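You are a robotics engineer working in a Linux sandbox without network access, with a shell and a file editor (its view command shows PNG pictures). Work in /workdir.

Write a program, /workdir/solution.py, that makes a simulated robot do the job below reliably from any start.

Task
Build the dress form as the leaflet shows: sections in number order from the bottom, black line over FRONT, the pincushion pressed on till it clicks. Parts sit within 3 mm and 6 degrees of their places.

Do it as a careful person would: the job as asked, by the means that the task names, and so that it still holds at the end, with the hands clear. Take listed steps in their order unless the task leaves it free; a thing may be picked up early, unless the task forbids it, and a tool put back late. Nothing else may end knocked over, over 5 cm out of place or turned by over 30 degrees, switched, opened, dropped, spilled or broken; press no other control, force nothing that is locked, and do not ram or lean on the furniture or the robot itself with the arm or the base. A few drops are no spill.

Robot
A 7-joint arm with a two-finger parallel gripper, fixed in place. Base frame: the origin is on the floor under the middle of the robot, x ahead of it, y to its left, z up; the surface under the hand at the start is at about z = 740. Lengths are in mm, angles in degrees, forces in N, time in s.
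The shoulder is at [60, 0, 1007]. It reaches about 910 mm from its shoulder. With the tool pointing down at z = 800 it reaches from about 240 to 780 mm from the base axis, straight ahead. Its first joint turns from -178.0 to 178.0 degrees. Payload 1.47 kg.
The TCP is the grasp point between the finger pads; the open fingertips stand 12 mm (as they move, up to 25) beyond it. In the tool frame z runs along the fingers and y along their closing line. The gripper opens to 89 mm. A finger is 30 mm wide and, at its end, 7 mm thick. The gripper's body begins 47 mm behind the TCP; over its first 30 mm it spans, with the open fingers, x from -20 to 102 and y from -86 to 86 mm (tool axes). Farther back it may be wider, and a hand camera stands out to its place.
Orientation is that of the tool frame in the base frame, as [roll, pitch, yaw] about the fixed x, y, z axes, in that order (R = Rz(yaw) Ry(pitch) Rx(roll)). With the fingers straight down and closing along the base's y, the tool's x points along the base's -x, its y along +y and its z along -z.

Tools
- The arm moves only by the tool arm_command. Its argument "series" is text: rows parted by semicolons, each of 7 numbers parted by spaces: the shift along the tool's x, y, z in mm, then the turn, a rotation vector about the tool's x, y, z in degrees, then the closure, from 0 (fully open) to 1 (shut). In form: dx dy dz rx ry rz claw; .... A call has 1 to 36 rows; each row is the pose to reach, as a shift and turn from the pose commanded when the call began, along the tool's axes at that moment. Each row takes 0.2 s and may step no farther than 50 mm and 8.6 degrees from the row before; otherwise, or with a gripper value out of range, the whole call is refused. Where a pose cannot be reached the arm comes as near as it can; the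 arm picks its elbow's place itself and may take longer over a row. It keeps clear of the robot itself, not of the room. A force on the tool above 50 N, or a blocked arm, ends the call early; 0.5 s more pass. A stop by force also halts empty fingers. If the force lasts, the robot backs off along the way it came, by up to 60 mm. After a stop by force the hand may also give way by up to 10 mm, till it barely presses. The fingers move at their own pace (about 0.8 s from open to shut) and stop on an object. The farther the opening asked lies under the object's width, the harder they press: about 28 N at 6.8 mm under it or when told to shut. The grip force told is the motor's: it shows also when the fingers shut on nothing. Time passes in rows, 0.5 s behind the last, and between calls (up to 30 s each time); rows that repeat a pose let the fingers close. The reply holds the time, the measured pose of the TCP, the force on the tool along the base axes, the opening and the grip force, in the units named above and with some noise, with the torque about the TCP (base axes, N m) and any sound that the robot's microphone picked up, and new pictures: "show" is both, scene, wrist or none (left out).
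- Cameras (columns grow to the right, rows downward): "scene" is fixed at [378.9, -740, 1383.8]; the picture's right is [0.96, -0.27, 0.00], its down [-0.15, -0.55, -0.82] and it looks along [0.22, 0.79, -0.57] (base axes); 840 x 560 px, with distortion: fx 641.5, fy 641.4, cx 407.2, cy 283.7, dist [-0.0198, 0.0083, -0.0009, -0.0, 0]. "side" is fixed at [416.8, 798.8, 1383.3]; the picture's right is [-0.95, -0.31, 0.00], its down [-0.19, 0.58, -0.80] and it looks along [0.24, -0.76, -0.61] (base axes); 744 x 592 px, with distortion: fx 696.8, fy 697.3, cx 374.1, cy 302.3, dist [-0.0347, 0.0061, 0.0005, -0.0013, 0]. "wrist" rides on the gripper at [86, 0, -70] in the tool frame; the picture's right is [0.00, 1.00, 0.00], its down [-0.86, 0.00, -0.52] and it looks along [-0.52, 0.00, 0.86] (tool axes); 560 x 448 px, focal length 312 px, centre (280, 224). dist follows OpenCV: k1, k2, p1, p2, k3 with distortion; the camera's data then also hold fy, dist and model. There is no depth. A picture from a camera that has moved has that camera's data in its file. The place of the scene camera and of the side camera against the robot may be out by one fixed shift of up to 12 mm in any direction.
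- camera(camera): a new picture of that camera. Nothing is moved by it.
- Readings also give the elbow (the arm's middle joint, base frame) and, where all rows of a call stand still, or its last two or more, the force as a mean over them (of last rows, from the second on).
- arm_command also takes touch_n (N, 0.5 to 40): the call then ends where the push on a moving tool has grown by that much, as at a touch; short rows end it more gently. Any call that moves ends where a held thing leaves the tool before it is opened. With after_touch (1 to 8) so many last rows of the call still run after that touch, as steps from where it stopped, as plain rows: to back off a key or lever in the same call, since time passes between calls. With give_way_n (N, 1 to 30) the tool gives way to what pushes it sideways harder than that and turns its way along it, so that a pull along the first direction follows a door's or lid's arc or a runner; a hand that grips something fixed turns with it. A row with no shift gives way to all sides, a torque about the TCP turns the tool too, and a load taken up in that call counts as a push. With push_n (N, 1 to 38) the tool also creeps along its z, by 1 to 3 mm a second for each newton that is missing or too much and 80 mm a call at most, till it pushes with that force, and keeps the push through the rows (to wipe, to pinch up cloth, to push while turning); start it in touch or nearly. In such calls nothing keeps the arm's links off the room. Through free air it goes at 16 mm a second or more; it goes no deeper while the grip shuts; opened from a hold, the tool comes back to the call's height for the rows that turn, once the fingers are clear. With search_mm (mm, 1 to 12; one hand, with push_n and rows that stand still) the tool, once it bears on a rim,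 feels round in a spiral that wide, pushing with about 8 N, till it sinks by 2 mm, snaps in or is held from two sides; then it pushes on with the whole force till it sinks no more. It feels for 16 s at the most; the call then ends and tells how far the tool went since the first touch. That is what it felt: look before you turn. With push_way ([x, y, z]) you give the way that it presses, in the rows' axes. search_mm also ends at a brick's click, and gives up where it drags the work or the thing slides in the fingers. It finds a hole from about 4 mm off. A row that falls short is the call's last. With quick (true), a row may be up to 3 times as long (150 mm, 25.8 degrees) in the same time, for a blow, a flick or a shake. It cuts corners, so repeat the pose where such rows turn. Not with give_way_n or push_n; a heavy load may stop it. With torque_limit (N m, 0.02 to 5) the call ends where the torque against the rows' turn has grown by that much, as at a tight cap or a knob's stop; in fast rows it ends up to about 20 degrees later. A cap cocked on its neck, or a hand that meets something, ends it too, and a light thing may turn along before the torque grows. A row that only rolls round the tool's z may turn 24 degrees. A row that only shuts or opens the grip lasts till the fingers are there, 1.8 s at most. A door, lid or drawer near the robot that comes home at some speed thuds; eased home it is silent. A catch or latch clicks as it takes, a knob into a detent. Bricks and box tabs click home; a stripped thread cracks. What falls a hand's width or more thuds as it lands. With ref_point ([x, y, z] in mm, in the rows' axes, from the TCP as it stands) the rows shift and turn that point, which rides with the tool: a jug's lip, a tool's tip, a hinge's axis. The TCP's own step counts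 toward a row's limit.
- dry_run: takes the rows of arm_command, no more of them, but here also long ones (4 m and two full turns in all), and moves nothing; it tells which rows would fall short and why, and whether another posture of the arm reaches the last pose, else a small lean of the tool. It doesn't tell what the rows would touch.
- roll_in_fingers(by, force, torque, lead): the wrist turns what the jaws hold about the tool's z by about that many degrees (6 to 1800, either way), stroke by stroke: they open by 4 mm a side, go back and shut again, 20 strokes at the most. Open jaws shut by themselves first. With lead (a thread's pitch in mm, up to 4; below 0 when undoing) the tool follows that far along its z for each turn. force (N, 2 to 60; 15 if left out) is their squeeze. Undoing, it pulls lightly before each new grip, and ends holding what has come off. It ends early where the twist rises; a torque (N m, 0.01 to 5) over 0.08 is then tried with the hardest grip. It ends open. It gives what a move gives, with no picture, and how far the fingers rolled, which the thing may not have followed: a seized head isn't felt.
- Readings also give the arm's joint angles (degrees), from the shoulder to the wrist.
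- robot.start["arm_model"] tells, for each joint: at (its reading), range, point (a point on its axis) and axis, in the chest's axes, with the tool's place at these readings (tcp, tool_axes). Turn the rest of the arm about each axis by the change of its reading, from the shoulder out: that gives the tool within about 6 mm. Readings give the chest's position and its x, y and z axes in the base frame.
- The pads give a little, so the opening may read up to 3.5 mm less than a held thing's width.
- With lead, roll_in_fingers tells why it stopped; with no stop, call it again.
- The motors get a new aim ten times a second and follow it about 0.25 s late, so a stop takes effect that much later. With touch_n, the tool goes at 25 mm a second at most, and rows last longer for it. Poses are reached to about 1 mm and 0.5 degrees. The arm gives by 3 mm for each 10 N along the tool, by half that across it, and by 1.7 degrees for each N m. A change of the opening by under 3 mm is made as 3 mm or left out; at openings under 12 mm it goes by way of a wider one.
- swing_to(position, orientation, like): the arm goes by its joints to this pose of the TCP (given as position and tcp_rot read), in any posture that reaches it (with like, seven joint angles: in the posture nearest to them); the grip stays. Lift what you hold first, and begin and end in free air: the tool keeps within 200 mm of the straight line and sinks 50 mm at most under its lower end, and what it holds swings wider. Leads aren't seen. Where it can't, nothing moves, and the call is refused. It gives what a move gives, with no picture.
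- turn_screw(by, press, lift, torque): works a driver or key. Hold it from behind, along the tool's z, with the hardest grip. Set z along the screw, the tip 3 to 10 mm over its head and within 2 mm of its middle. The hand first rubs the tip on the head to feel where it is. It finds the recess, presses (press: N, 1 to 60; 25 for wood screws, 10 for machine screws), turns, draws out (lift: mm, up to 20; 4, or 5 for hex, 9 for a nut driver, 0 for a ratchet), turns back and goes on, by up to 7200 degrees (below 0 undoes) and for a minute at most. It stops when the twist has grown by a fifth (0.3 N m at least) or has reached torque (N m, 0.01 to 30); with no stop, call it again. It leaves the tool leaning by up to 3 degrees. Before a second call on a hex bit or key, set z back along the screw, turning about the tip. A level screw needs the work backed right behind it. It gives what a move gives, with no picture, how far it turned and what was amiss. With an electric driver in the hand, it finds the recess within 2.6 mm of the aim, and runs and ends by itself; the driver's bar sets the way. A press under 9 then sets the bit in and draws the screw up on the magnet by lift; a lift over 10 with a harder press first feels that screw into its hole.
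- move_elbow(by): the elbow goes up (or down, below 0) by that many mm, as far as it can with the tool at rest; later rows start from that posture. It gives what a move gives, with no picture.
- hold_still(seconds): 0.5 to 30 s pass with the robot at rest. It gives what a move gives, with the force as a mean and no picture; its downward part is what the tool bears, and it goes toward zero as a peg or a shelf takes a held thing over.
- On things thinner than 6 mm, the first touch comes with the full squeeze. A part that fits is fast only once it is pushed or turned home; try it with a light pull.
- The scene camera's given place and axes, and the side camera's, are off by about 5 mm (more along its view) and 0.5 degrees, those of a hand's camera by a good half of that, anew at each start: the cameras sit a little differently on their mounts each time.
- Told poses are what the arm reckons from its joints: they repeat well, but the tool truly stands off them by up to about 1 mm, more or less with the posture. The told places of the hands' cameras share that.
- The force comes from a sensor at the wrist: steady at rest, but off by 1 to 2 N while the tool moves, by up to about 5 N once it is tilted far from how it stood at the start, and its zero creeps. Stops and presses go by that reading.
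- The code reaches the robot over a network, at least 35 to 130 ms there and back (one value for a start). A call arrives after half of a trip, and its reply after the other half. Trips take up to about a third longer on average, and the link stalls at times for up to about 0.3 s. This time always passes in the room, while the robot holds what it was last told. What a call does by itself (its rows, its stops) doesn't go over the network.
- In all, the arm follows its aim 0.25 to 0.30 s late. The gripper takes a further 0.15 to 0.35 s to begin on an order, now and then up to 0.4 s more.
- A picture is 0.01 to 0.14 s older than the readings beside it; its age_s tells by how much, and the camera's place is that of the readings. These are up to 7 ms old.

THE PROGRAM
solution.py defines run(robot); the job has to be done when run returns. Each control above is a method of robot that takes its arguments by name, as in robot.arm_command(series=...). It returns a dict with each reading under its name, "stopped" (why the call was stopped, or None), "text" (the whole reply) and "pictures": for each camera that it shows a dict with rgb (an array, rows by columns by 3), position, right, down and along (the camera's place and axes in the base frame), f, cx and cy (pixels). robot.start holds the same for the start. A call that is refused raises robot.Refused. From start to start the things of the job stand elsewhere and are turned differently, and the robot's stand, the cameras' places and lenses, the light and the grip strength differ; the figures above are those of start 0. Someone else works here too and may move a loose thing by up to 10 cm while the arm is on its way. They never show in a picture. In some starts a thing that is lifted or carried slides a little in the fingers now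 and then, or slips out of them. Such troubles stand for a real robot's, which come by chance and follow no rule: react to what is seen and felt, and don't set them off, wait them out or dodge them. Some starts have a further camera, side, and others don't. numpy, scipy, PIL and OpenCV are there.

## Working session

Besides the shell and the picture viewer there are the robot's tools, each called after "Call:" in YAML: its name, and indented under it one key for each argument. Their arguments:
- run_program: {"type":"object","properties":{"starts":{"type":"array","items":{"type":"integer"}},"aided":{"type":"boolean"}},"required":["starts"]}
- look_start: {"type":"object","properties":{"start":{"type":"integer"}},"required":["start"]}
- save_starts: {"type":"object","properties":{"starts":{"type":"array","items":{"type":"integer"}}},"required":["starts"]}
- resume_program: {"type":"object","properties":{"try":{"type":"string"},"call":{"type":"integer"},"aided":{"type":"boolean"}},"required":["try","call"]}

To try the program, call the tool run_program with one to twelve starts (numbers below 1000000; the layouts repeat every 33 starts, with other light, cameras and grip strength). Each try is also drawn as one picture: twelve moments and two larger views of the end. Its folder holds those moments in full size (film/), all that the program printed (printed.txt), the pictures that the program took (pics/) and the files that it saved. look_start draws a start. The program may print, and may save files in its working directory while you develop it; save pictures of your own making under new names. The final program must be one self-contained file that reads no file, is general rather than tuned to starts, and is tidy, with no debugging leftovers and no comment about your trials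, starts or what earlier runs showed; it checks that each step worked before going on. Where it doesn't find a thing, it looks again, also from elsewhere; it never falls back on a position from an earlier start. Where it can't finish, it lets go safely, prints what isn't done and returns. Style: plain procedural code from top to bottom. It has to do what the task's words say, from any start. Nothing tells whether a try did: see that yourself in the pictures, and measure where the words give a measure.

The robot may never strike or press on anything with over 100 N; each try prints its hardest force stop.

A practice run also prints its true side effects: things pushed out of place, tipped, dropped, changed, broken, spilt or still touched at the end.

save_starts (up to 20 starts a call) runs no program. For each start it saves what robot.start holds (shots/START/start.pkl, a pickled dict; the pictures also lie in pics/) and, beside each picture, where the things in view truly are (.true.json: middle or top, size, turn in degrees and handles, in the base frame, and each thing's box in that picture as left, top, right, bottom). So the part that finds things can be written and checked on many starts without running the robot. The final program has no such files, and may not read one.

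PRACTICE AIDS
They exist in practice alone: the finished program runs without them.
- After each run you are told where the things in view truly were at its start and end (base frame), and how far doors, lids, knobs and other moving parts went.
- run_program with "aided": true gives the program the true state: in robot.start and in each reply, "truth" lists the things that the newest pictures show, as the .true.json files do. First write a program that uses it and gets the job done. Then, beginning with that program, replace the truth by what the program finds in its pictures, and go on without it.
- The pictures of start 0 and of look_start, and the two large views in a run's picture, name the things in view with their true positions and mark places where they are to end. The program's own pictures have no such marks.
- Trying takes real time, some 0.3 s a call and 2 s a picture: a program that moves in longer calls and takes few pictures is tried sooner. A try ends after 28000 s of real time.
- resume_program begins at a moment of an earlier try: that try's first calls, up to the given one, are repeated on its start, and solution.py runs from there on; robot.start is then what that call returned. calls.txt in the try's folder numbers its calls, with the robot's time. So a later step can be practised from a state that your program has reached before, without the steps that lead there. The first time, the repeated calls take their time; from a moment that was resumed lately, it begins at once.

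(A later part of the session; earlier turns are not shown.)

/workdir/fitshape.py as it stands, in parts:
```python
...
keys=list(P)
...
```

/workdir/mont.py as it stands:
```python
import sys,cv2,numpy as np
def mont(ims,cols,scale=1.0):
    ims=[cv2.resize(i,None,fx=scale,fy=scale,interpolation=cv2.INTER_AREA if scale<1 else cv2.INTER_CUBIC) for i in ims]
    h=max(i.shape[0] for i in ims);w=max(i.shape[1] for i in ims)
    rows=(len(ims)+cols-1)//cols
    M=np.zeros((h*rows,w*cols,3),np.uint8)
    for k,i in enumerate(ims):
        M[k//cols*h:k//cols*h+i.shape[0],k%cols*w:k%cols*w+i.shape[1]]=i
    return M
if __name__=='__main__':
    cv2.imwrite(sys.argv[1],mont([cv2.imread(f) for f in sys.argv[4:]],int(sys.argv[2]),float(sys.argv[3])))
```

View /workdir/v/a.png

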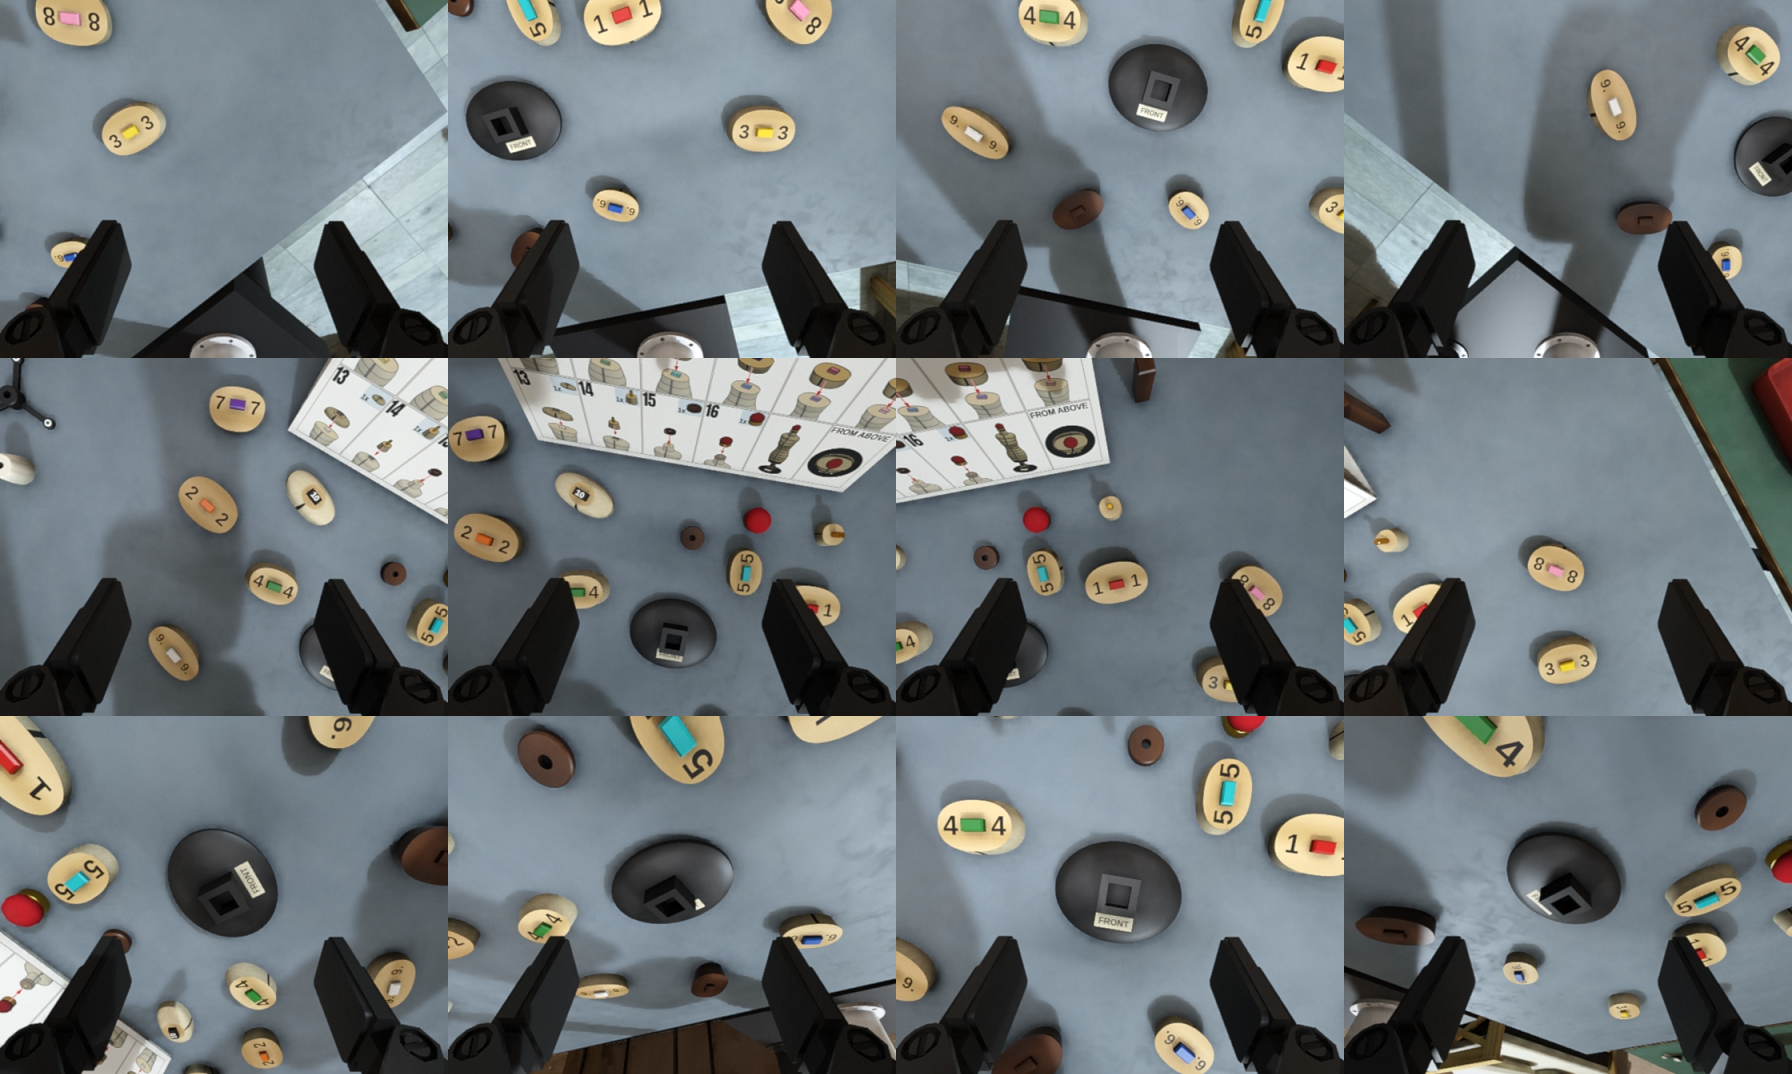

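```bash
cd /workdir; ls; cat base.py; cat vis.py; cat shapes.py; cat P.json
```

```text
P.json
base.py
crops.py
ex1.py
ex2.py
ex3.py
ex4.py
fitshape.py
ims.pkl
mont.py
pics
runs
shapes.py
shots
solution.py
start0
state.pkl
t1.py
tab.py
v
vis.py
import numpy as np, pickle
from scipy.spatial.transform import Rotation as Rot
def rv(v): return Rot.from_rotvec(v,degrees=True).as_matrix()
def rz(a): return rv([0,0,a])
def pose(r):
    return np.array(r['position'],float), Rot.from_euler('xyz',r['tcp_rot'],degrees=True).as_matrix()
def down(yaw,lean=0,toward=0):
    # yaw: direction of tool x (camera side); lean tips the fingers toward the bearing 'toward'
    t=np.radians(toward)
    return rv(lean*np.array([np.sin(t),-np.cos(t),0]))@rz(yaw)@np.diag([1.,-1,-1])
def wrap(a): return (a+180)%360-180
class Kin:
    def __init__(s,st):
        m=st['arm_model']; C=np.array(st['chest axes']).T; c=np.array(st['chest position'])
        s.q0=np.array(m['at']); s.P=np.array(m['point'])@C.T+c; s.A=np.array(m['axis'])@C.T; s.A/=np.linalg.norm(s.A,axis=1)[:,None]
        s.tcp=C@m['tcp']+c; s.R=Rot.from_matrix(C@np.array(m['tool_axes']).T).as_matrix(); s.lim=np.array(m['range'])
    def fk(s,q):
        R=np.eye(3);t=np.zeros(3);P=[];A=[]
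        Rs=rv(s.A*(np.asarray(q)-s.q0)[:,None])
        for i in range(7):
            P.append(R@s.P[i]+t);A.append(R@s.A[i])
            t=t+R@(s.P[i]-Rs[i]@s.P[i]);R=R@Rs[i]
        return R@s.tcp+t,R@s.R,np.array(P),np.array(A)
    def ik(s,p,R,q=None):
        if q is None:
            b=np.degrees(np.arctan2(p[1],p[0]-60)); yaw=np.degrees(np.arctan2(R[1,0],R[0,0]))
            q=np.array([b,20,0,100,0,60,wrap(b-yaw)])
        q=np.array(q,float); idx=[0,1,3,4,5,6]
        for _ in range(60):
            t,Q,P,A=s.fk(q)
            e=np.r_[p-t,200*Rot.from_matrix(R@Q.T).as_rotvec()]
            if np.linalg.norm(e)<0.1: return q
            J=np.vstack([np.cross(A,t-P).T,200*A.T])[:,idx]
            d=np.degrees(np.linalg.solve(J.T@J+25*np.eye(6),J.T@e))
            q[idx]+=d*min(1,20/np.abs(d).max())
        return None
class Arm:
    def __init__(s,robot):
        s.robot=robot; s.r=robot.start; s.claw=0.0; s.k=Kin(robot.start)
    def go(s,p,R=None,claw=None,step=40,turn=8,hold=0,**kw):
        p=np.array(p,float)
        if claw is not None: s.claw=claw
        while True:
            p0,R0=pose(s.r)
            R=R0 if R is None else R
            d=R0.T@(p-p0); w=Rot.from_matrix(R0.T@R).as_rotvec(degrees=True)
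            n=max(1,int(np.ceil(max(np.linalg.norm(d)/step,np.linalg.norm(w)/turn))))
            m=min(n,36-hold)
            rows=[np.r_[d*k/n,w*k/n,s.claw] for k in list(range(1,m+1))+[m]*hold]
            s.r=s.robot.arm_command(series='; '.join(' '.join('%.3f'%v for v in r) for r in rows),**(kw if m==n else {}))
            if s.r['stopped']:
                print('STOP',s.r['stopped']); return s.r
            if m==n: return s.r
    def swing(s,p,R):
        q=s.k.ik(np.array(p,float),R)
        s.r=s.robot.swing_to(position=[float(v) for v in p],orientation=[float(v) for v in Rot.from_matrix(R).as_euler('xyz',degrees=True)],like=[float(v) for v in q])
        return s.r
import numpy as np, cv2
from scipy.spatial import ConvexHull
from scipy.spatial.transform import Rotation

def unit(v):
    return v / np.maximum(np.linalg.norm(v, axis=-1, keepdims=True), 1e-9)

def frame(position=(0, 0, 0), turn=(0, 0, 0)):
    T = np.eye(4)
    T[:3, :3] = Rotation.from_rotvec(np.array(turn, float), degrees=True).as_matrix()
    T[:3, 3] = position
    return T

def carry(T, points):
    return np.asarray(points, float) @ T[:3, :3].T + T[:3, 3]

def oval(z, half, front=None, back=None, power=2.0, n=64):
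    t = (np.arange(n) + 0.5) * 2 * np.pi / n
    c, s = np.cos(t), np.sin(t)
    front = half if front is None else front
    back = front if back is None else back
    r = (np.abs(c) ** power + np.abs(s) ** power) ** (-1 / power)
    return np.c_[half * r * c, np.where(s < 0, front, back) * r * s, np.full(n, z)]

def oblong(z, a, b, y=0.0):
    return np.array([[a, y + b, z], [-a, y + b, z], [-a, y - b, z], [a, y - b, z]], float)

def loft(rings):
    V = np.array(rings); n = V.shape[1]
    W = np.roll(V, -1, 1)
    side = unit(np.cross(W[1:] - V[:-1], V[1:] - W[:-1]))
    up = np.tile([0.0, 0, 1], (1, n, 1))
    N = np.concatenate([-up, side, up])
    E = np.concatenate([np.stack([V, W, N[:-1], N[1:]], 2), np.stack([V[:-1], V[1:], np.roll(side, 1, 1), side], 2)]).reshape(-1, 4, 3)
    return E

def marking(points, normal, closed=True):
    P = np.array(points, float)
    N = np.broadcast_to(np.array(normal, float), P.shape)
    E = np.stack([P, np.roll(P, -1, 0), N, N], 1)
    return E if closed else E[:-1]

def build(solids, marks, pitch=1.6):
    groups = [loft(s) for s in solids] + list(marks)
    E = np.concatenate(groups)
    owner = np.concatenate([np.full(len(g), i) for i, g in enumerate(groups)])
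    length = np.linalg.norm(E[:, 1] - E[:, 0], axis=1)
    count = np.maximum(1, np.round(length / pitch)).astype(int)
    idx = np.repeat(np.arange(len(E)), count)
    t = np.concatenate([(np.arange(c) + 0.5) / c for c in count])
    S = E[idx]
    hulls = [np.unique(np.round(ConvexHull(np.concatenate([r[::max(1, len(r) // 32)] for r in s])).equations, 4), axis=0) for s in solids]
    return dict(p=S[:, 0] + t[:, None] * (S[:, 1] - S[:, 0]), t=unit(S[:, 1] - S[:, 0]), n1=S[:, 2], n2=S[:, 3], idx=idx, frac=t,
                owner=owner[idx], sharp=((S[:, 2] * S[:, 3]).sum(1) < 0.85) | (owner[idx] >= len(solids)), hulls=hulls, E=E)

def hidden(points, eye, planes):
    d = eye - points
    L = np.linalg.norm(d, axis=1)
    height = points @ planes[:, :3].T + planes[:, 3]
    rate = (d / L[:, None]) @ planes[:, :3].T
    t = -height / np.where(np.abs(rate) < 1e-9, 1e-9, rate)
    enter = np.where(rate < 0, t, 0).max(1).clip(0)
    leave = np.minimum(np.where(rate >= 0, t, 1e9).min(1), L)
    return leave - enter > 0.6

def make_view(pic):
    C = np.eye(4)
    C[:3, :3] = Rotation.from_matrix(np.array([pic['right'], pic['down'], pic['along']]).T).as_matrix()
    C[:3, 3] = pic['position']
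    rgb = cv2.GaussianBlur(pic['rgb'].astype(np.float32), (0, 0), 0.7)
    tone = rgb @ np.array([[0.3, 0.55, 0.15], [1.0, -0.2, -0.8], [-0.4, 0.9, -0.5]], np.float32).T
    return dict(C=C, f=pic['f'], c=np.array([pic['cx'], pic['cy']]) - 0.5, rgb=rgb, tone=tone)

def project(view, X):
    q = (np.asarray(X) - view['C'][:3, 3]) @ view['C'][:3, :3]
    z = np.maximum(q[..., 2:], 1.0)
    return view['c'] + view['f'] * q[..., :2] / z, q[..., 2]

def pick(image, uv):
    uv = uv.astype(np.float32)
    flat = uv.reshape(-1, 2); n = len(flat)
    flat = np.concatenate([flat, np.zeros((-n % 512, 2), np.float32)]).reshape(-1, 512, 2)
    out = cv2.remap(image, flat, None, cv2.INTER_CUBIC, borderMode=cv2.BORDER_REPLICATE)
    return out.reshape((-1,) + image.shape[2:])[:n].reshape(uv.shape[:-1] + image.shape[2:])

def contour(view, m, T):
    eye = carry(np.linalg.inv(T), view['C'][:3, 3])
    d = unit(eye - m['p'])
    f1, f2 = (d * m['n1']).sum(1), (d * m['n2']).sum(1)
    i = np.flatnonzero((f1 * f2 < 0) | (m['sharp'] & (np.minimum(f1, f2) > 0.12)))
    for k, planes in enumerate(m['hulls']):
        i = i[~(hidden(m['p'][i], eye, planes) & (m['owner'][i] != k))]
    X = carry(T, m['p'][i])
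    uv, z = project(view, X)
    tang = project(view, X + m['t'][i] @ T[:3, :3].T)[0] - uv
    h, w = view['rgb'].shape[:2]
    ok = (z > 20) & (uv[:, 0] > 4) & (uv[:, 0] < w - 5) & (uv[:, 1] > 4) & (uv[:, 1] < h - 5) & (np.linalg.norm(tang, axis=1) * z / view['f'] > 0.25)
    if 'mask' in view:
        ok[ok] = ~view['mask'][uv[ok, 1].astype(int), uv[ok, 0].astype(int)]
    tang = unit(tang[ok])
    return i[ok], X[ok], uv[ok], np.c_[tang[:, 1], -tang[:, 0]]

def strength(view, uv, normal, steps):
    tang = np.c_[-normal[:, 1], normal[:, 0]]
    at = uv[:, None] + normal[:, None] * steps[None, :, None]
    prof = sum(pick(view['tone'], at + k * tang[:, None]) for k in (-1.0, 0.0, 1.0)) / 3
    g = np.linalg.norm(prof[:, 2:] - prof[:, :-2], axis=2) / (steps[2] - steps[0])
    return g * (80 / (prof[:, 1:-1, 0] + 25)) ** 0.5

def find_edges(view, uv, normal, reach):
    steps = np.arange(-reach - 1, reach + 1.01, 0.5)
    g = strength(view, uv, normal, steps)
    a, b, c = g[:, :-2], g[:, 1:-1], g[:, 2:]
    at = steps[2:-2] + 0.25 * (a - c) / np.minimum(a - 2 * b + c, -1e-6)
    score = np.where((b >= a) & (b >= c) & (b > 2.5), b / (b + 10) * np.exp(-(at / reach) ** 2), 0)
    k = score.argmax(1); r = np.arange(len(uv))
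    return np.where(score[r, k] > 0, at[r, k], 0), np.where(score[r, k] > 0, (b[r, k] / (b[r, k] + 8)) ** 2, 0)

def slope(view, X, normal):
    R = view['C'][:3, :3]
    q = (X - view['C'][:3, 3]) @ R
    g = np.c_[normal, -(normal * q[:, :2]).sum(1) / q[:, 2]] * view['f'] / q[:, 2:]
    return g @ R.T

def best_shift(view, uv, normal, reach):
    if 'tensor' not in view:
        t = cv2.GaussianBlur(view['tone'], (0, 0), 0.8)
        gx, gy = cv2.Sobel(t, cv2.CV_32F, 1, 0, scale=1 / 8), cv2.Sobel(t, cv2.CV_32F, 0, 1, scale=1 / 8)
        S = np.dstack([(gx * gx).sum(2), 2 * (gx * gy).sum(2), (gy * gy).sum(2)]) * (80 / (t[..., :1] + 25))
        view['tensor'] = S / (S[..., :1] + S[..., 2:] + 25)
    s = np.arange(-reach, reach + 1)
    shifts = np.stack(np.meshgrid(s, s), -1).reshape(-1, 2)
    h, w = view['rgb'].shape[:2]
    at = np.round(uv).astype(int)[None] + shifts[:, None]
    S = view['tensor'][at[..., 1].clip(0, h - 1), at[..., 0].clip(0, w - 1)]
    score = ((S * np.c_[normal[:, 0] ** 2, normal[:, 0] * normal[:, 1], normal[:, 1] ** 2]).sum(2) ** 2).mean(1)
    return shifts[score.argmax()], score.max()
from vis import *
# parameter dictionaries -> solids
def stripe(rings,w):
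    P=np.array([[0,r[:,1].min(),r[0,2]] for r in rings]); out=[]
    d=np.diff(P,axis=0); N=unit(np.c_[0*d[:,0],-d[:,2],d[:,1]]); N=np.r_[N,N[-1:]]
    w=np.broadcast_to(w,len(P))
    for s in (-1,1): out.append(marking(P+np.c_[s*w,0*w,0*w],N,False))
    return out
def tenon(h,P): return [oblong(h,P['ta'],P['tb']),oblong(h+P['th']-P['tc'],P['ta'],P['tb']),oblong(h+P['th'],P['ta']-P['tc'],P['tb']-P['tc'])]
SEC=['seat','hip','haunch','belly','waist','midriff','rib','bust','chest']
IF=[(39,25,25),(42,27,27),(43,28,28),(39,26,26),(33,22.5,22.5),(30,21,21),(32,23,23),(36,32,24),(38,31,24),(43,24,22)]
P0=dict(ta=10,tb=6,th=5,tc=1.2,h=18,n=2.3)
for k,(a,f,b) in enumerate(IF): P0.update({f'a{k}':a,f'f{k}':f,f'b{k}':b})
for k in range(9): P0.update({f'ma{k}':(IF[k][0]+IF[k+1][0])/2,f'mf{k}':(IF[k][1]+IF[k+1][1])/2+.2,f'mb{k}':(IF[k][2]+IF[k+1][2])/2+.2,f'w{k}':2.3})
P0.update(pa=33,pb=20,ph=21, sa1=43,sf1=22,sb1=21,sz1=7,sa2=30,sf2=18,sb2=17,sz2=13.5,na=17,nf=14.5,nb=14.5,nta=15,ntf=13,ntb=13,nh=20,pin=4,pinh=38,pinc=1,
  rr=16.5,rh=9,rc=1,rhole=4.5,cr=16,ch=10,c1=17.5,cz1=14,c2=16,cz2=20,c3=10,cz3=25,c4=3,cz4=27,post=10,postc=1.2,posth=68,
  fa=62,fb=49.5,fz=4,f1=0.9,fz1=7,f2=0.6,fz2=10,fs=17,fsz=10,fh=10.5,fsh=30,ly=-30,la=19,lb=7,lz=10.2)
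for k in (1,2): P0[f'fr{k}']=P0.pop(f'f{k}'); P0[f'f{k}']=IF[k][1]
P0.update(pf=21,pta=39,ptf=25,ptb=25,fc=2,fz0=2.5)
def ring(P,k,z): return oval(z,P[f'a{k}'],P[f'f{k}'],P[f'b{k}'],P['n'])
def shape(name,P):
    w=name.split()
    if w[0] in SEC:
        k=SEC.index(w[0]); R=[ring(P,k,0),oval(P['h']/2,P[f'ma{k}'],P[f'mf{k}'],P[f'mb{k}'],P['n']),ring(P,k+1,P['h'])]
        return [R,tenon(P['h'],P)],stripe(R,P[f'w{k}'])
    if w[0]=='shoulder':
        R=[ring(P,9,0),oval(P['sz1'],P['sa1'],P['sf1'],P['sb1'],P['n']),oval(P['sz2'],P['sa2'],P['sf2'],P['sb2'],P['n']),oval(P['h'],P['na'],P['nf'],P['nb'],P['n'])]
        return [R,tenon(P['h'],P)],stripe(R,np.array([P['a9'],P['sa1'],P['sa2'],P['na']])*0.06)+[marking(R[-1],[0,0,1])]
    if w[1]=='plate':
        return [[oval(0,P['pa'],P['pf'],P['pb'],P['n']),oval(P['ph'],P['pta'],P['ptf'],P['ptb'],P['n'])],tenon(P['ph'],P)],[]
    if w[1]=='neck':
        R=[oval(0,P['na'],P['nf'],P['nb'],P['n']),oval(P['nh'],P['nta'],P['ntf'],P['ntb'],P['n'])]
        return [R,[oval(P['nh'],P['pin'],n=24),oval(P['pinh']-P['pinc'],P['pin'],n=24),oval(P['pinh'],P['pin']-P['pinc'],n=24)]],stripe(R,1.0)
    if w[1]=='ring':
        return [[oval(0,P['rr']-P['rc']),oval(P['rc'],P['rr']),oval(P['rh']-P['rc'],P['rr']),oval(P['rh'],P['rr']-P['rc'])]],[marking(oval(P['rh'],P['rhole'],n=24),[0,0,1])]
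    if w[1]=='pincushion':
        return [[oval(0,P['cr']),oval(P['ch'],P['cr'])],[oval(P['ch'],P['cr'])]+[oval(P[f'cz{i}'],P[f'c{i}']) for i in (1,2,3,4)]],[]
    if w[1]=='post':
        a,c,h=P['post'],P['postc'],P['posth']
        return [[oblong(0,a-c,a-c),oblong(c,a,a),oblong(h-c,a,a),oblong(h,a-c,a-c)]],[]
    if w[0]=='iron':
        a,b=P['fa'],P['fb']
        return [[oval(0,a-P['fc'],b-P['fc'],n=96),oval(P['fz0'],a,b,n=96),oval(P['fz'],a,b,n=96),oval(P['fz1'],a*P['fr1'],b*P['fr1'],n=96),oval(P['fz2'],a*P['fr2'],b*P['fr2'],n=96)],[oblong(P['fsz'],P['fs'],P['fs']),oblong(P['fsh'],P['fs'],P['fs'])]],[marking(oblong(P['fsh'],P['fh'],P['fh']),[0,0,1]),marking(oblong(P['lz'],P['la'],P['lb'],P['ly']),[0,0,1])]
def edges(name,P):
    s,m=shape(name,P); return np.concatenate([loft(x) for x in s]+list(m))
{"ta": 9.933907927436058, "tb": 5.450666870690801, "th": 5.787249850840654, "tc": 1.4636425104334294, "h": 16.830465617897524, "n": 2.2994678101054014, "a0": 39.06313879983519, "f0": 24.18662461702603, "b0": 26.124709774994024, "a1": 42.15390523951837, "b1": 29.205493289801122, "a2": 43.18130370346563, "b2": 31.160235492153955, "a3": 39.085013462464765, "f3": 25.13750552013147, "b3": 27.07583839252491, "a4": 33.117018251989656, "f4": 23.156892715079795, "b4": 22.154101891838025, "a5": 30.113767926772155, "f5": 22.189762233113395, "b5": 20.136251488650224, "a6": 32.18056648992981, "f6": 25.1769829082771, "b6": 21.20464937613723, "a7": 36.15565021376165, "f7": 33.205740194063345, "b7": 23.221428394794415, "a8": 38.12024198763052, "f8": 30.056002071520226, "b8": 25.169952462348633, "a9": 43.14843622865325, "f9": 23.199701404263912, "b9": 23.12471784249961, "ma0": 40.499059154241316, "mf0": 24.59039703387567, "mb0": 27.58604614858675, "w0": 2.4721610756180916, "ma1": 42.46696342002297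, "mf1": 25.651012338842385, "mb1": 30.264702206286294, "w1": 2.5631702072341014, "ma2": 41.86990738954738, "mf2": 25.605846467052256, "mb2": 27.951949495592675, "w2": 2.4721915266768044, "ma3": 35.84829914220161, "mf3": 23.94374231344592, "mb3": 24.19624440583842, "w3": 2.050071390456645, "ma4": 31.010060142911577, "mf4": 22.402001551713123, "mb4": 20.699306446362424, "w4": 1.8003490473486725, "ma5": 30.591224984260123, "mf5": 23.345130479371214, "mb5": 20.413796978877052, "w5": 1.7598155791853218, "ma6": 34.04499963083666, "mf6": 29.780974360613772, "mb6": 22.027780246737546, "w6": 2.112981308092042, "ma7": 36.93927413841933, "mf7": 32.180107689218204, "mb7": 24.28768501653375, "w7": 2.1966164712508536, "ma8": 40.95265234157639, "mf8": 26.36864752358199, "mb8": 24.32947698142842, "w8": 2.4399296733885665, "pa": 33.817485336608215, "pb": 19.996692111517092, "ph": 19.834641743289705, "sa1": 42.19021511493258, "sf1": 21.163834773175072, "sb1": 22.023802115794055, "sz1": 8.159796959416282, "sa2": 38.22878365908108, "sf2": 19.68996185791691, "sb2": 20.80798327363351, "sz2": 10.982856438890423, "na": 16.936597158275745, "nf": 14.04502349912247, "nb": 15.056511635629255, "nta": 14.085052701665617, "ntf": 14.124538325786268, "ntb": 14.11011187331619, "nh": 19.679323815052687, "pin": 3.826548996939422, "pinh": 37.56264909083199, "pinc": 1.0707687699177844, "rr": 16.45229091285018, "rh": 8.74047364746072, "rc": 1.1479838089342305, "rhole": 4.216237863356005, "cr": 15.67160969673255, "ch": 11.213189714373582, "c1": 16.526097610800587, "cz1": 12.190321054867868, "c2": 17.166418139029894, "cz2": 17.701956487505086, "c3": 13.342413866441927, "cz3": 23.670337449496888, "c4": 2.8083188570847195, "cz4": 26.252059897123484, "post": 9.90994449301708, "postc": 1.3897591096089614, "posth":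 67.56396802829359, "fa": 61.451022456362494, "fb": 49.05561580815197, "fz": 6.7333810781809476, "fz1": 11.283460077570439, "fz2": 12.0, "fs": 16.985527804602967, "fsz": 11.949291792034353, "fh": 10.053698595044997, "fsh": 29.760749860392636, "ly": -27.56259826345052, "la": 18.27552071690029, "lb": 6.777616838103091, "lz": 12.404446839281361, "fr1": 0.8358829134546394, "f1": 25.186008304502202, "fr2": 0.65, "f2": 26.151140301142078, "pf": 19.79631222961249, "pta": 38.96426440117517, "ptf": 24.962868424794998, "ptb": 24.99959106957276, "fc": 2.675378783995327, "fz0": 2.0506451112411965}
```

View /workdir/start0/pics/000_scene.png

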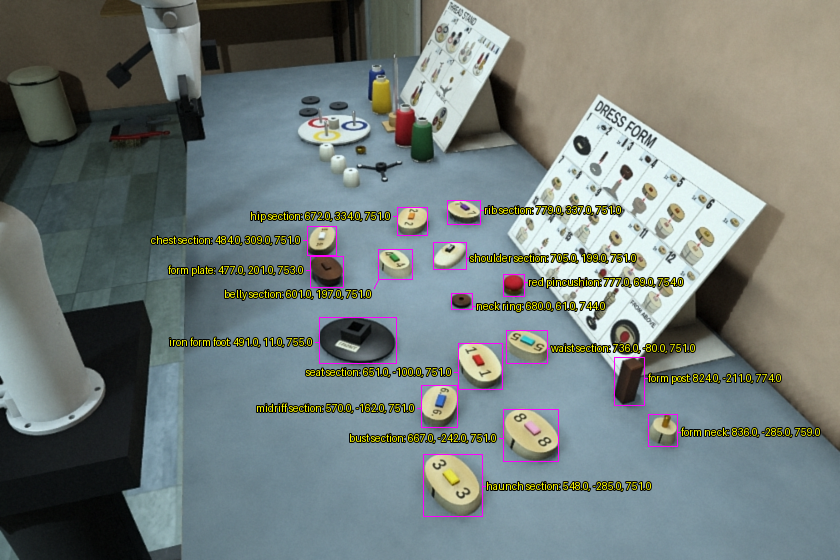

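```bash
cd /workdir; cat ex4.py; python3 -c "
import pickle
log,T,st=pickle.load(open('runs/007_start0/log.pkl','rb'))
print(T)
print(log[0][1].keys()); print(log[0][1]['text'])
print(st.keys()); print(st['arm_model'])
"; cat fitshape.py | head -80; ls runs
```

```text
def run(robot):
    a=Arm(robot)
    T={t['name']:t for t in robot.start['truth']}
    log=[]
    def shot(tag,cam='wrist'):
        r=robot.camera(camera=cam); log.append((tag,a.r,r['pictures'][cam],r['truth']))
    for r,ln,bs in ((420,10,(-45,-15,15,45)),(600,28,(30,10,-10,-30))):
        for b in bs:
            p=np.array([60+r*np.cos(np.radians(b)),r*np.sin(np.radians(b)),985]); a.swing(p,down(b,ln,b)); a.r=robot.hold_still(seconds=0.5); shot('survey')
    c=np.array(T['iron form foot']['centre']); b=np.degrees(np.arctan2(c[1],c[0]-60))
    for dy,lean in ((-130,0),(-45,15),(0,-25),(45,15),(130,0)):
        R=down(b+dy,lean,b+dy+180); v=R@np.array([-0.52,0,0.86]); cam=c-v*230
        try: a.swing(cam-R@np.array([86,0,-70.]),R)
        except Exception as e: print('refused',dy,a.k.ik(cam-R@np.array([86,0,-70.]),R)); continue
        a.r=robot.hold_still(seconds=0.5); shot('calib')
    st={k:v for k,v in robot.start.items()}
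    pickle.dump((log,T,st),open('log.pkl','wb'))
{'iron form foot': {'name': 'iron form foot', 'centre': [491.0, 11.0, 755.0], 'size': [124.0, 99.0, 30.0], 'yaw': -41.0, 'tilt': 0, 'foot_top_z': [740.0, 770.0]}, 'form post': {'name': 'form post', 'centre': [824.0, -211.0, 774.0], 'size': [20.0, 20.0, 68.0], 'yaw': 6.0, 'tilt': 0, 'foot_top_z': [740.0, 808.0]}, 'form plate': {'name': 'form plate', 'centre': [477.0, 201.0, 753.0], 'size': [78.0, 50.0, 26.0], 'yaw': 103.0, 'tilt': 0, 'foot_top_z': [740.0, 766.0]}, 'seat section': {'name': 'seat section', 'centre': [651.0, -100.0, 751.0], 'size': [84.0, 54.0, 23.0], 'yaw': -87.0, 'tilt': 0, 'foot_top_z': [740.0, 763.0]}, 'hip section': {'name': 'hip section', 'centre': [672.0, 334.0, 751.0], 'size': [86.0, 57.0, 23.0], 'yaw': -116.0, 'tilt': 0, 'foot_top_z': [740.0, 763.0]}, 'haunch section': {'name': 'haunch section', 'centre': [548.0, -285.0, 751.0], 'size': [86.0, 57.0, 23.0], 'yaw': -73.0, 'tilt': 0, 'foot_top_z': [740.0, 763.0]}, 'belly section': {'name': 'belly section', 'centre': [601.0, 197.0, 751.0], 'size': [78.0, 52.0, 23.0], 'yaw': -75.0, 'tilt': 0, 'foot_top_z': [740.0, 763.0]}, 'waist section': {'name': 'waist section', 'centre': [736.0, -80.0, 751.0], 'size': [66.0, 45.0, 23.0], 'yaw': 127.0, 'tilt': 0, 'foot_top_z': [740.0, 763.0]}, 'midriff section': {'name': 'midriff section', 'centre': [570.0, -162.0, 751.0], 'size': [64.0, 46.0, 23.0], 'yaw': -122.0, 'tilt': 0, 'foot_top_z': [740.0, 763.0]}, 'rib section': {'name': 'rib section', 'centre': [779.0, 337.0, 751.0], 'size': [72.0, 56.0, 23.0], 'yaw': -74.0, 'tilt': 0, 'foot_top_z': [740.0, 763.0]}, 'bust section': {'name': 'bust section', 'centre': [667.0, -242.0, 751.0], 'size': [76.0, 58.0, 23.0], 'yaw': -74.0, 'tilt': 0, 'foot_top_z': [740.0, 763.0]}, 'chest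 section': {'name': 'chest section', 'centre': [484.0, 309.0, 751.0], 'size': [86.0, 55.0, 23.0], 'yaw': -109.0, 'tilt': 0, 'foot_top_z': [740.0, 763.0]}, 'shoulder section': {'name': 'shoulder section', 'centre': [705.0, 199.0, 751.0], 'size': [86.0, 46.0, 23.0], 'yaw': -137.0, 'tilt': 0, 'foot_top_z': [740.0, 763.0]}, 'form neck': {'name': 'form neck', 'centre': [836.0, -285.0, 759.0], 'size': [34.0, 29.0, 38.0], 'yaw': -46.0, 'tilt': 0, 'foot_top_z': [740.0, 778.0]}, 'neck ring': {'name': 'neck ring', 'centre': [680.0, 61.0, 744.0], 'size': [33.0, 33.0, 9.0], 'yaw': 144.0, 'tilt': 0, 'foot_top_z': [740.0, 749.0]}, 'red pincushion': {'name': 'red pincushion', 'centre': [777.0, 69.0, 754.0], 'size': [35.0, 35.0, 27.0], 'yaw': -37.0, 'tilt': 0, 'foot_top_z': [740.0, 767.0]}}
dict_keys(['stopped', 'text', 't', 'position', 'tcp_rot', 'force', 'mean force', 'moment', 'gripper_width', 'finger_force', 'joint angles', 'elbow', 'chest position', 'chest axes', 'truth', 'pictures'])
t: 4.6
position: [357.1, -297.2, 985.1]
tcp_rot: [-179.8, -9.9, -45.1]
force: [0.2, 0.5, 0.3]
mean force: [0.18, 0.49, 0.29]
moment: [-0.06, 0.05, -0.01]
gripper_width: 88.7
finger_force: 0.1
joint angles: [-43.1, -17.3, -1.8, 134.5, -0.5, 53.0, 0.4]
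elbow: [31.9, 24.0, 1301.7]
chest position: [0.2, 0.0, 1007.0]
chest axes: [[1.0, 0.0, 0.0], [0.0, 1.0, 0.0], [0.0, 0.0, 1.0]]
dict_keys(['stopped', 'text', 't', 'position', 'tcp_rot', 'force', 'moment', 'gripper_width', 'finger_force', 'joint angles', 'elbow', 'chest position', 'chest axes', 'truth', 'pictures', 'arm_model'])
{'at': [49.83, -19.3, 0.65, 128.55, 0.3, 70.79, -129.7], 'range': [[-175.0, 175.0], [-116.0, 118.0], [-175.0, 175.0], [-3.0, 181.0], [-175.0, 175.0], [-95.0, 178.0], [-175.0, 175.0]], 'point': [[60.0, 0.0, 0.0], [60.0, 0.0, 0.0], [-2.5, -74.0, 276.5], [29.0, -35.7, 293.9], [251.4, 233.2, 254.1], [251.4, 233.2, 254.1], [299.7, 291.7, 157.1]], 'axis': [[0.0, 0.0, 1.0], [-0.7642, 0.645, 0.0], [-0.2132, -0.2525, 0.9438], [-0.771, 0.6368, -0.0037], [0.6022, 0.7271, -0.3298], [-0.7699, 0.6382, 0.0012], [-0.0014, 0.0002, -1.0]], 'slides': [False, False, False, False, False, False, False], 'tcp': [299.5, 291.7, 7.3], 'tool_axes': [[-1.0, -0.0008, 0.0014], [-0.0008, 1.0, 0.0002], [-0.0014, 0.0002, -1.0]]}
import pickle,sys,json,os
from shapes import *
from mont import mont
import scipy.sparse as sp, scipy.sparse.linalg as spl
sets=[pickle.load(open(f,'rb')) for f in ('runs/005_start16/log.pkl','runs/004_start1/log.pkl')]
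P=dict(P0)
if os.path.exists('P.json') and len(sys.argv)>1: P.update(json.load(open('P.json')))
keys=list(P)
poses={};views=[]
for s,(log,T) in enumerate(sets):
    for n,t in T.items():
        off={'rib section':4,'bust section':4.5,'chest section':3.5,'shoulder section':1}.get(n,0)
        c=t['centre']; y=t['yaw']
        if s==0 and n=='form plate': c=[352,57];y=16
        poses[s,n]=frame([c[0],c[1],740],[0,0,y])@frame([0,off,0])
    for tag,p,r,pic in log:
        v=make_view(pic); v['s']=s; v['C0']=v['C'].copy(); v['tag']=tag; v['d']=np.eye(4)
        m=np.zeros((448,560),np.uint8)
        cv2.fillPoly(m,[np.array([[0,380],[110,270],[160,270],[175,340],[140,448],[0,448]]),np.array([[560,380],[455,270],[410,270],[395,340],[440,448],[560,448]])],1); v['mask']=m>0
        views.append(v)
H=[np.eye(4),np.eye(4)]
if os.path.exists('state.pkl') and len(sys.argv)>1:
    poses,H,D=pickle.load(open('state.pkl','rb'))
    for v,d in zip(views,D): v['d']=d
pk=list(poses)
for it,reach in enumerate([8,6,5,4,3,3,2,2,2] if len(sys.argv)<2 else [3,2,2,1.5,1.5]):
    M={n:build(*shape(n,P)) for n in sets[0][1]}
    dE={}
    for n in M:
        dE[n]=[]
        for j,k in enumerate(keys):
            Q=dict(P);Q[k]+=0.01; d=(edges(n,Q)[:,:2]-M[n]['E'][:,:2])/0.01
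            if np.abs(d).max()>1e-6: dE[n].append((j,d))
    o1=len(keys);o2=o1+3*len(pk);o3=o2+12;o4=o3+6*len(views);N=o4+2
    A=np.zeros((N,N));b=np.zeros(N);ims={};res={}
    for vi,v in enumerate(views):
        v['C']=v['C0']@H[v['s']]@v['d']
        for n,m in M.items():
            T=poses[v['s'],n]; uv,z=project(v,T[:3,3])
            if not(20<uv[0]<540 and 20<uv[1]<400 and 0<z<230): continue
            i,X,uv,nr=contour(v,m,T)
            if len(i)<40: continue
            sh=best_shift(v,uv,nr,10)[0] if it==0 and len(sys.argv)<2 else np.zeros(2)
            e,w=find_edges(v,uv+sh,nr,reach); w=w/(1+(e/(0.35*reach))**2); e=e+nr@sh
            g=slope(v,X,nr); gl=g@T[:3,:3]
            cols=[];J=[]
            if it>1 or len(sys.argv)>1:
              for j,d in dE[n]:
                dd=d[m['idx'][i]]; f=m['frac'][i][:,None]; cols.append(j);J.append(((dd[:,0]*(1-f)+dd[:,1]*f)*gl).sum(1))
            k=o1+3*pk.index((v['s'],n)); cols+=[k,k+1,k+2,o4+v['s']]; J+=[g[:,0],g[:,1],np.cross(X-T[:3,3],g)[:,2]*np.pi/180,g[:,2]]
            R=v['C'][:3,:3]; Jc=-np.c_[g@R,np.cross(X-v['C'][:3,3],g)@R*np.pi/180]
            cols+=list(range(o2+6*v['s'],o2+6*v['s']+6))+list(range(o3+6*vi,o3+6*vi+6)); J=np.c_[np.array(J).T,Jc,Jc]
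            A[np.ix_(cols,cols)]+=J.T@(J*w[:,None]); b[cols]+=J.T@(w*e)
            res.setdefault(n,[]).append(((w*e*e).sum(),w.sum()))
            if v['tag']==n:
                c=uv.mean(0); s=200/np.abs(uv-c).max()
                im=cv2.warpAffine(v['rgb'],np.array([[-s,0,220+s*c[0]],[0,-s,220+s*c[1]]]),(440,440),flags=cv2.INTER_CUBIC).clip(0,255)
                im=np.ascontiguousarray((255*(im[...,::-1]/255.)**0.7).astype(np.uint8))
                for p_,w_ in zip(uv,w): cv2.circle(im,tuple(np.round((220-s*(p_-c))*4).astype(int)),5,(0,255,0) if w_>0.1 else (0,0,255),-1,cv2.LINE_AA,2)
                ims.setdefault(n,[]).append(im)
    for j,k in enumerate(keys): A[j,j]+=3 if k not in('n','fr1','fr2') else 300
    for j in range(o1,o3): A[j,j]+=0.01
    for j in (o4,o4+1): A[j,j]+=1e6
    for vi,v in enumerate(views):
        W=np.r_[[1/0.3**2]*3,[1/0.05**2]*3]; j=np.arange(o3+6*vi,o3+6*vi+6)
        A[j,j]+=W; b[j]-=W*np.r_[v['d'][:3,3],Rotation.from_matrix(v['d'][:3,:3]).as_rotvec(degrees=True)]
    x=np.linalg.solve(A,b)
    for j,k in enumerate(keys): P[k]+=x[j]
    for j,k in enumerate(pk):
        d=x[o1+3*j:o1+3*j+3]; poses[k]=frame([d[0],d[1],0])@poses[k]@frame(turn=[0,0,d[2]])
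    for s in (0,1): H[s]=H[s]@frame(x[o2+6*s:o2+6*s+3],x[o2+6*s+3:o2+6*s+6])
    for vi,v in enumerate(views): v['d']=v['d']@frame(x[o3+6*vi:o3+6*vi+3],x[o3+6*vi+3:o3+6*vi+6])
    print(it,{n.split()[-2][:4]+n.split()[-1][:2]:round(float(np.sqrt(np.sum(r,0)[0]/np.sum(r,0)[1])),2) for n,r in res.items()})
for h in H: print(np.round(h[:3,3],2),np.round(Rotation.from_matrix(h[:3,:3]).as_rotvec(degrees=True),2))
print('view dev',np.round(np.std([np.r_[v['d'][:3,3],Rotation.from_matrix(v['d'][:3,:3]).as_rotvec(degrees=True)] for v in views],0),3))
print({k:round(float(v),2) for k,v in P.items()})
for (s,n),T in poses.items():
    t=sets[s][1][n]; print(s,n,np.round(carry(np.linalg.inv(T),t['centre'])[:2],1),round((np.degrees(np.arctan2(T[1,0],T[0,0]))-t['yaw']+180)%360-180,1),end='; ')
json.dump(P,open('P.json','w')); pickle.dump((poses,H,[v['d'] for v in views]),open('state.pkl','wb')); pickle.dump(ims,open('ims.pkl','wb'))
002_start1
003_start1
004_start1
005_start16
007_start0
007_start7
008_start10
008_start11
008_start13
008_start17
008_start19
008_start2
008_start3
008_start4
008_start5
008_start8
```

```bash
cd /workdir; cat tab.py; python3 - <<'E'
import json,glob,numpy as np
for s in range(20):
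    T={}
    for f in glob.glob(f'shots/{s}/**/*.true.json',recursive=True):
        d=json.load(open(f))
        d=d if isinstance(d,list) else d.get('things',d)
        for t in d: T[t['name']]=t
    print(s,' '.join('%s(%d,%d)'%(n.replace('form ','').replace(' section','').split()[-1][:4],*t['centre'][:2]) for n,t in T.items() if n in('iron form foot','form post','form plate','form neck','neck ring','red pincushion','rib section','seat section')))
E
```

```text
import json,pickle,glob,numpy as np,sys
from collections import defaultdict
D=defaultdict(list)
for s in sorted(int(p.split('/')[1]) for p in glob.glob('shots/*')):
    st=pickle.load(open(f'shots/{s}/start.pkl','rb'))
    T={}
    for f in glob.glob(f'shots/{s}/pics/*.true.json'):
        for t in json.load(open(f))['things']: T[t['name']]=t
    print(s,st['position'],st['tcp_rot'],st['joint angles'],st['chest position'],list(st['pictures']),np.round(st['pictures']['scene']['position']),st['pictures']['wrist']['f'],st['pictures']['wrist']['rgb'].shape,len(T))
    for n,t in T.items(): D[n].append((s,t['centre'],t['size'],t['yaw'],t['tilt'],t['foot_top_z']))
for n in D:
    print(n)
    for r in D[n]: print('   ',*r)
0 foot(491,11) post(824,-211) plat(477,201) seat(651,-100) rib(779,337) neck(836,-285) ring(680,61) pinc(777,69)
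1 foot(504,-5) post(758,-17) plat(383,121) seat(588,-173) rib(612,338) neck(793,-327) ring(630,-79) pinc(680,-9)
2 foot(422,58) post(713,-265) plat(358,274) seat(612,-80) rib(713,366) neck(612,-312) ring(523,164) pinc(694,28)
3 foot(589,99) post(758,-196) plat(428,116) seat(669,-107) rib(781,375) neck(859,-200) ring(711,128) pinc(686,16)
4 foot(531,-28) post(435,-33) plat(531,126) seat(612,-163) rib(826,271) neck(671,-54) ring(665,31) pinc(726,20)
5 foot(473,-76) post(710,6) plat(382,98) seat(607,-219) rib(749,231) neck(744,-307) ring(626,-34) pinc(727,-61)
6 foot(523,16) post(345,-7) plat(444,204) seat(602,-132) rib(804,291) neck(442,-145) ring(368,53) pinc(658,47)
7 foot(540,80) post(861,-169) plat(358,141) seat(616,-94) rib(755,379) neck(716,-104) ring(678,79) pinc(717,-2)
8 foot(520,34) post(751,-110) plat(481,164) seat(651,-123) rib(769,351) neck(828,-246) ring(746,236) pinc(750,-32)
9 foot(553,-129) post(457,-144) plat(424,-24) seat(595,-282) rib(708,183) neck(654,-107) ring(703,-382) pinc(737,-120)
10 foot(433,-147) post(620,-79) plat(386,128) seat(618,-205) rib(720,163) neck(814,-354) ring(552,-23) pinc(690,-137)
11 foot(537,-85) post(637,-110) plat(410,105) seat(609,-223) rib(766,229) neck(742,-416) ring(698,-41) pinc(740,-147)
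12 foot(518,-35) post(726,-333) plat(535,145) seat(651,-140) rib(810,249) neck(665,-406) ring(430,72) pinc(757,-108)
13 foot(497,-21) post(630,21) plat(430,222) seat(601,-196) rib(749,285) neck(620,-99) ring(611,-25) pinc(738,17)
14 foot(579,11) post(597,-87) plat(376,-64) seat(604,-179) rib(817,229) neck(687,-29) ring(418,-181) pinc(734,-112)
15 foot(609,-3) post(698,-105) plat(427,176) seat(605,-132) rib(769,297) neck(724,-36) ring(429,37) pinc(742,117)
16 foot(540,-20) post(530,122) plat(361,131) seat(614,-147) rib(728,265) neck(676,-395) ring(433,-13) pinc(632,-51)
17 foot(441,-146) post(737,-87) plat(481,35) seat(613,-276) rib(769,156) neck(614,-459) ring(623,-109) pinc(722,-163)
18 foot(403,39) post(723,12) plat(478,258) seat(634,4) rib(723,379) neck(709,-204) ring(454,176) pinc(715,90)
19 foot(591,-36) post(758,-138) plat(405,-2) seat(619,-172) rib(704,236) neck(477,-427) ring(768,334) pinc(726,-43)
```

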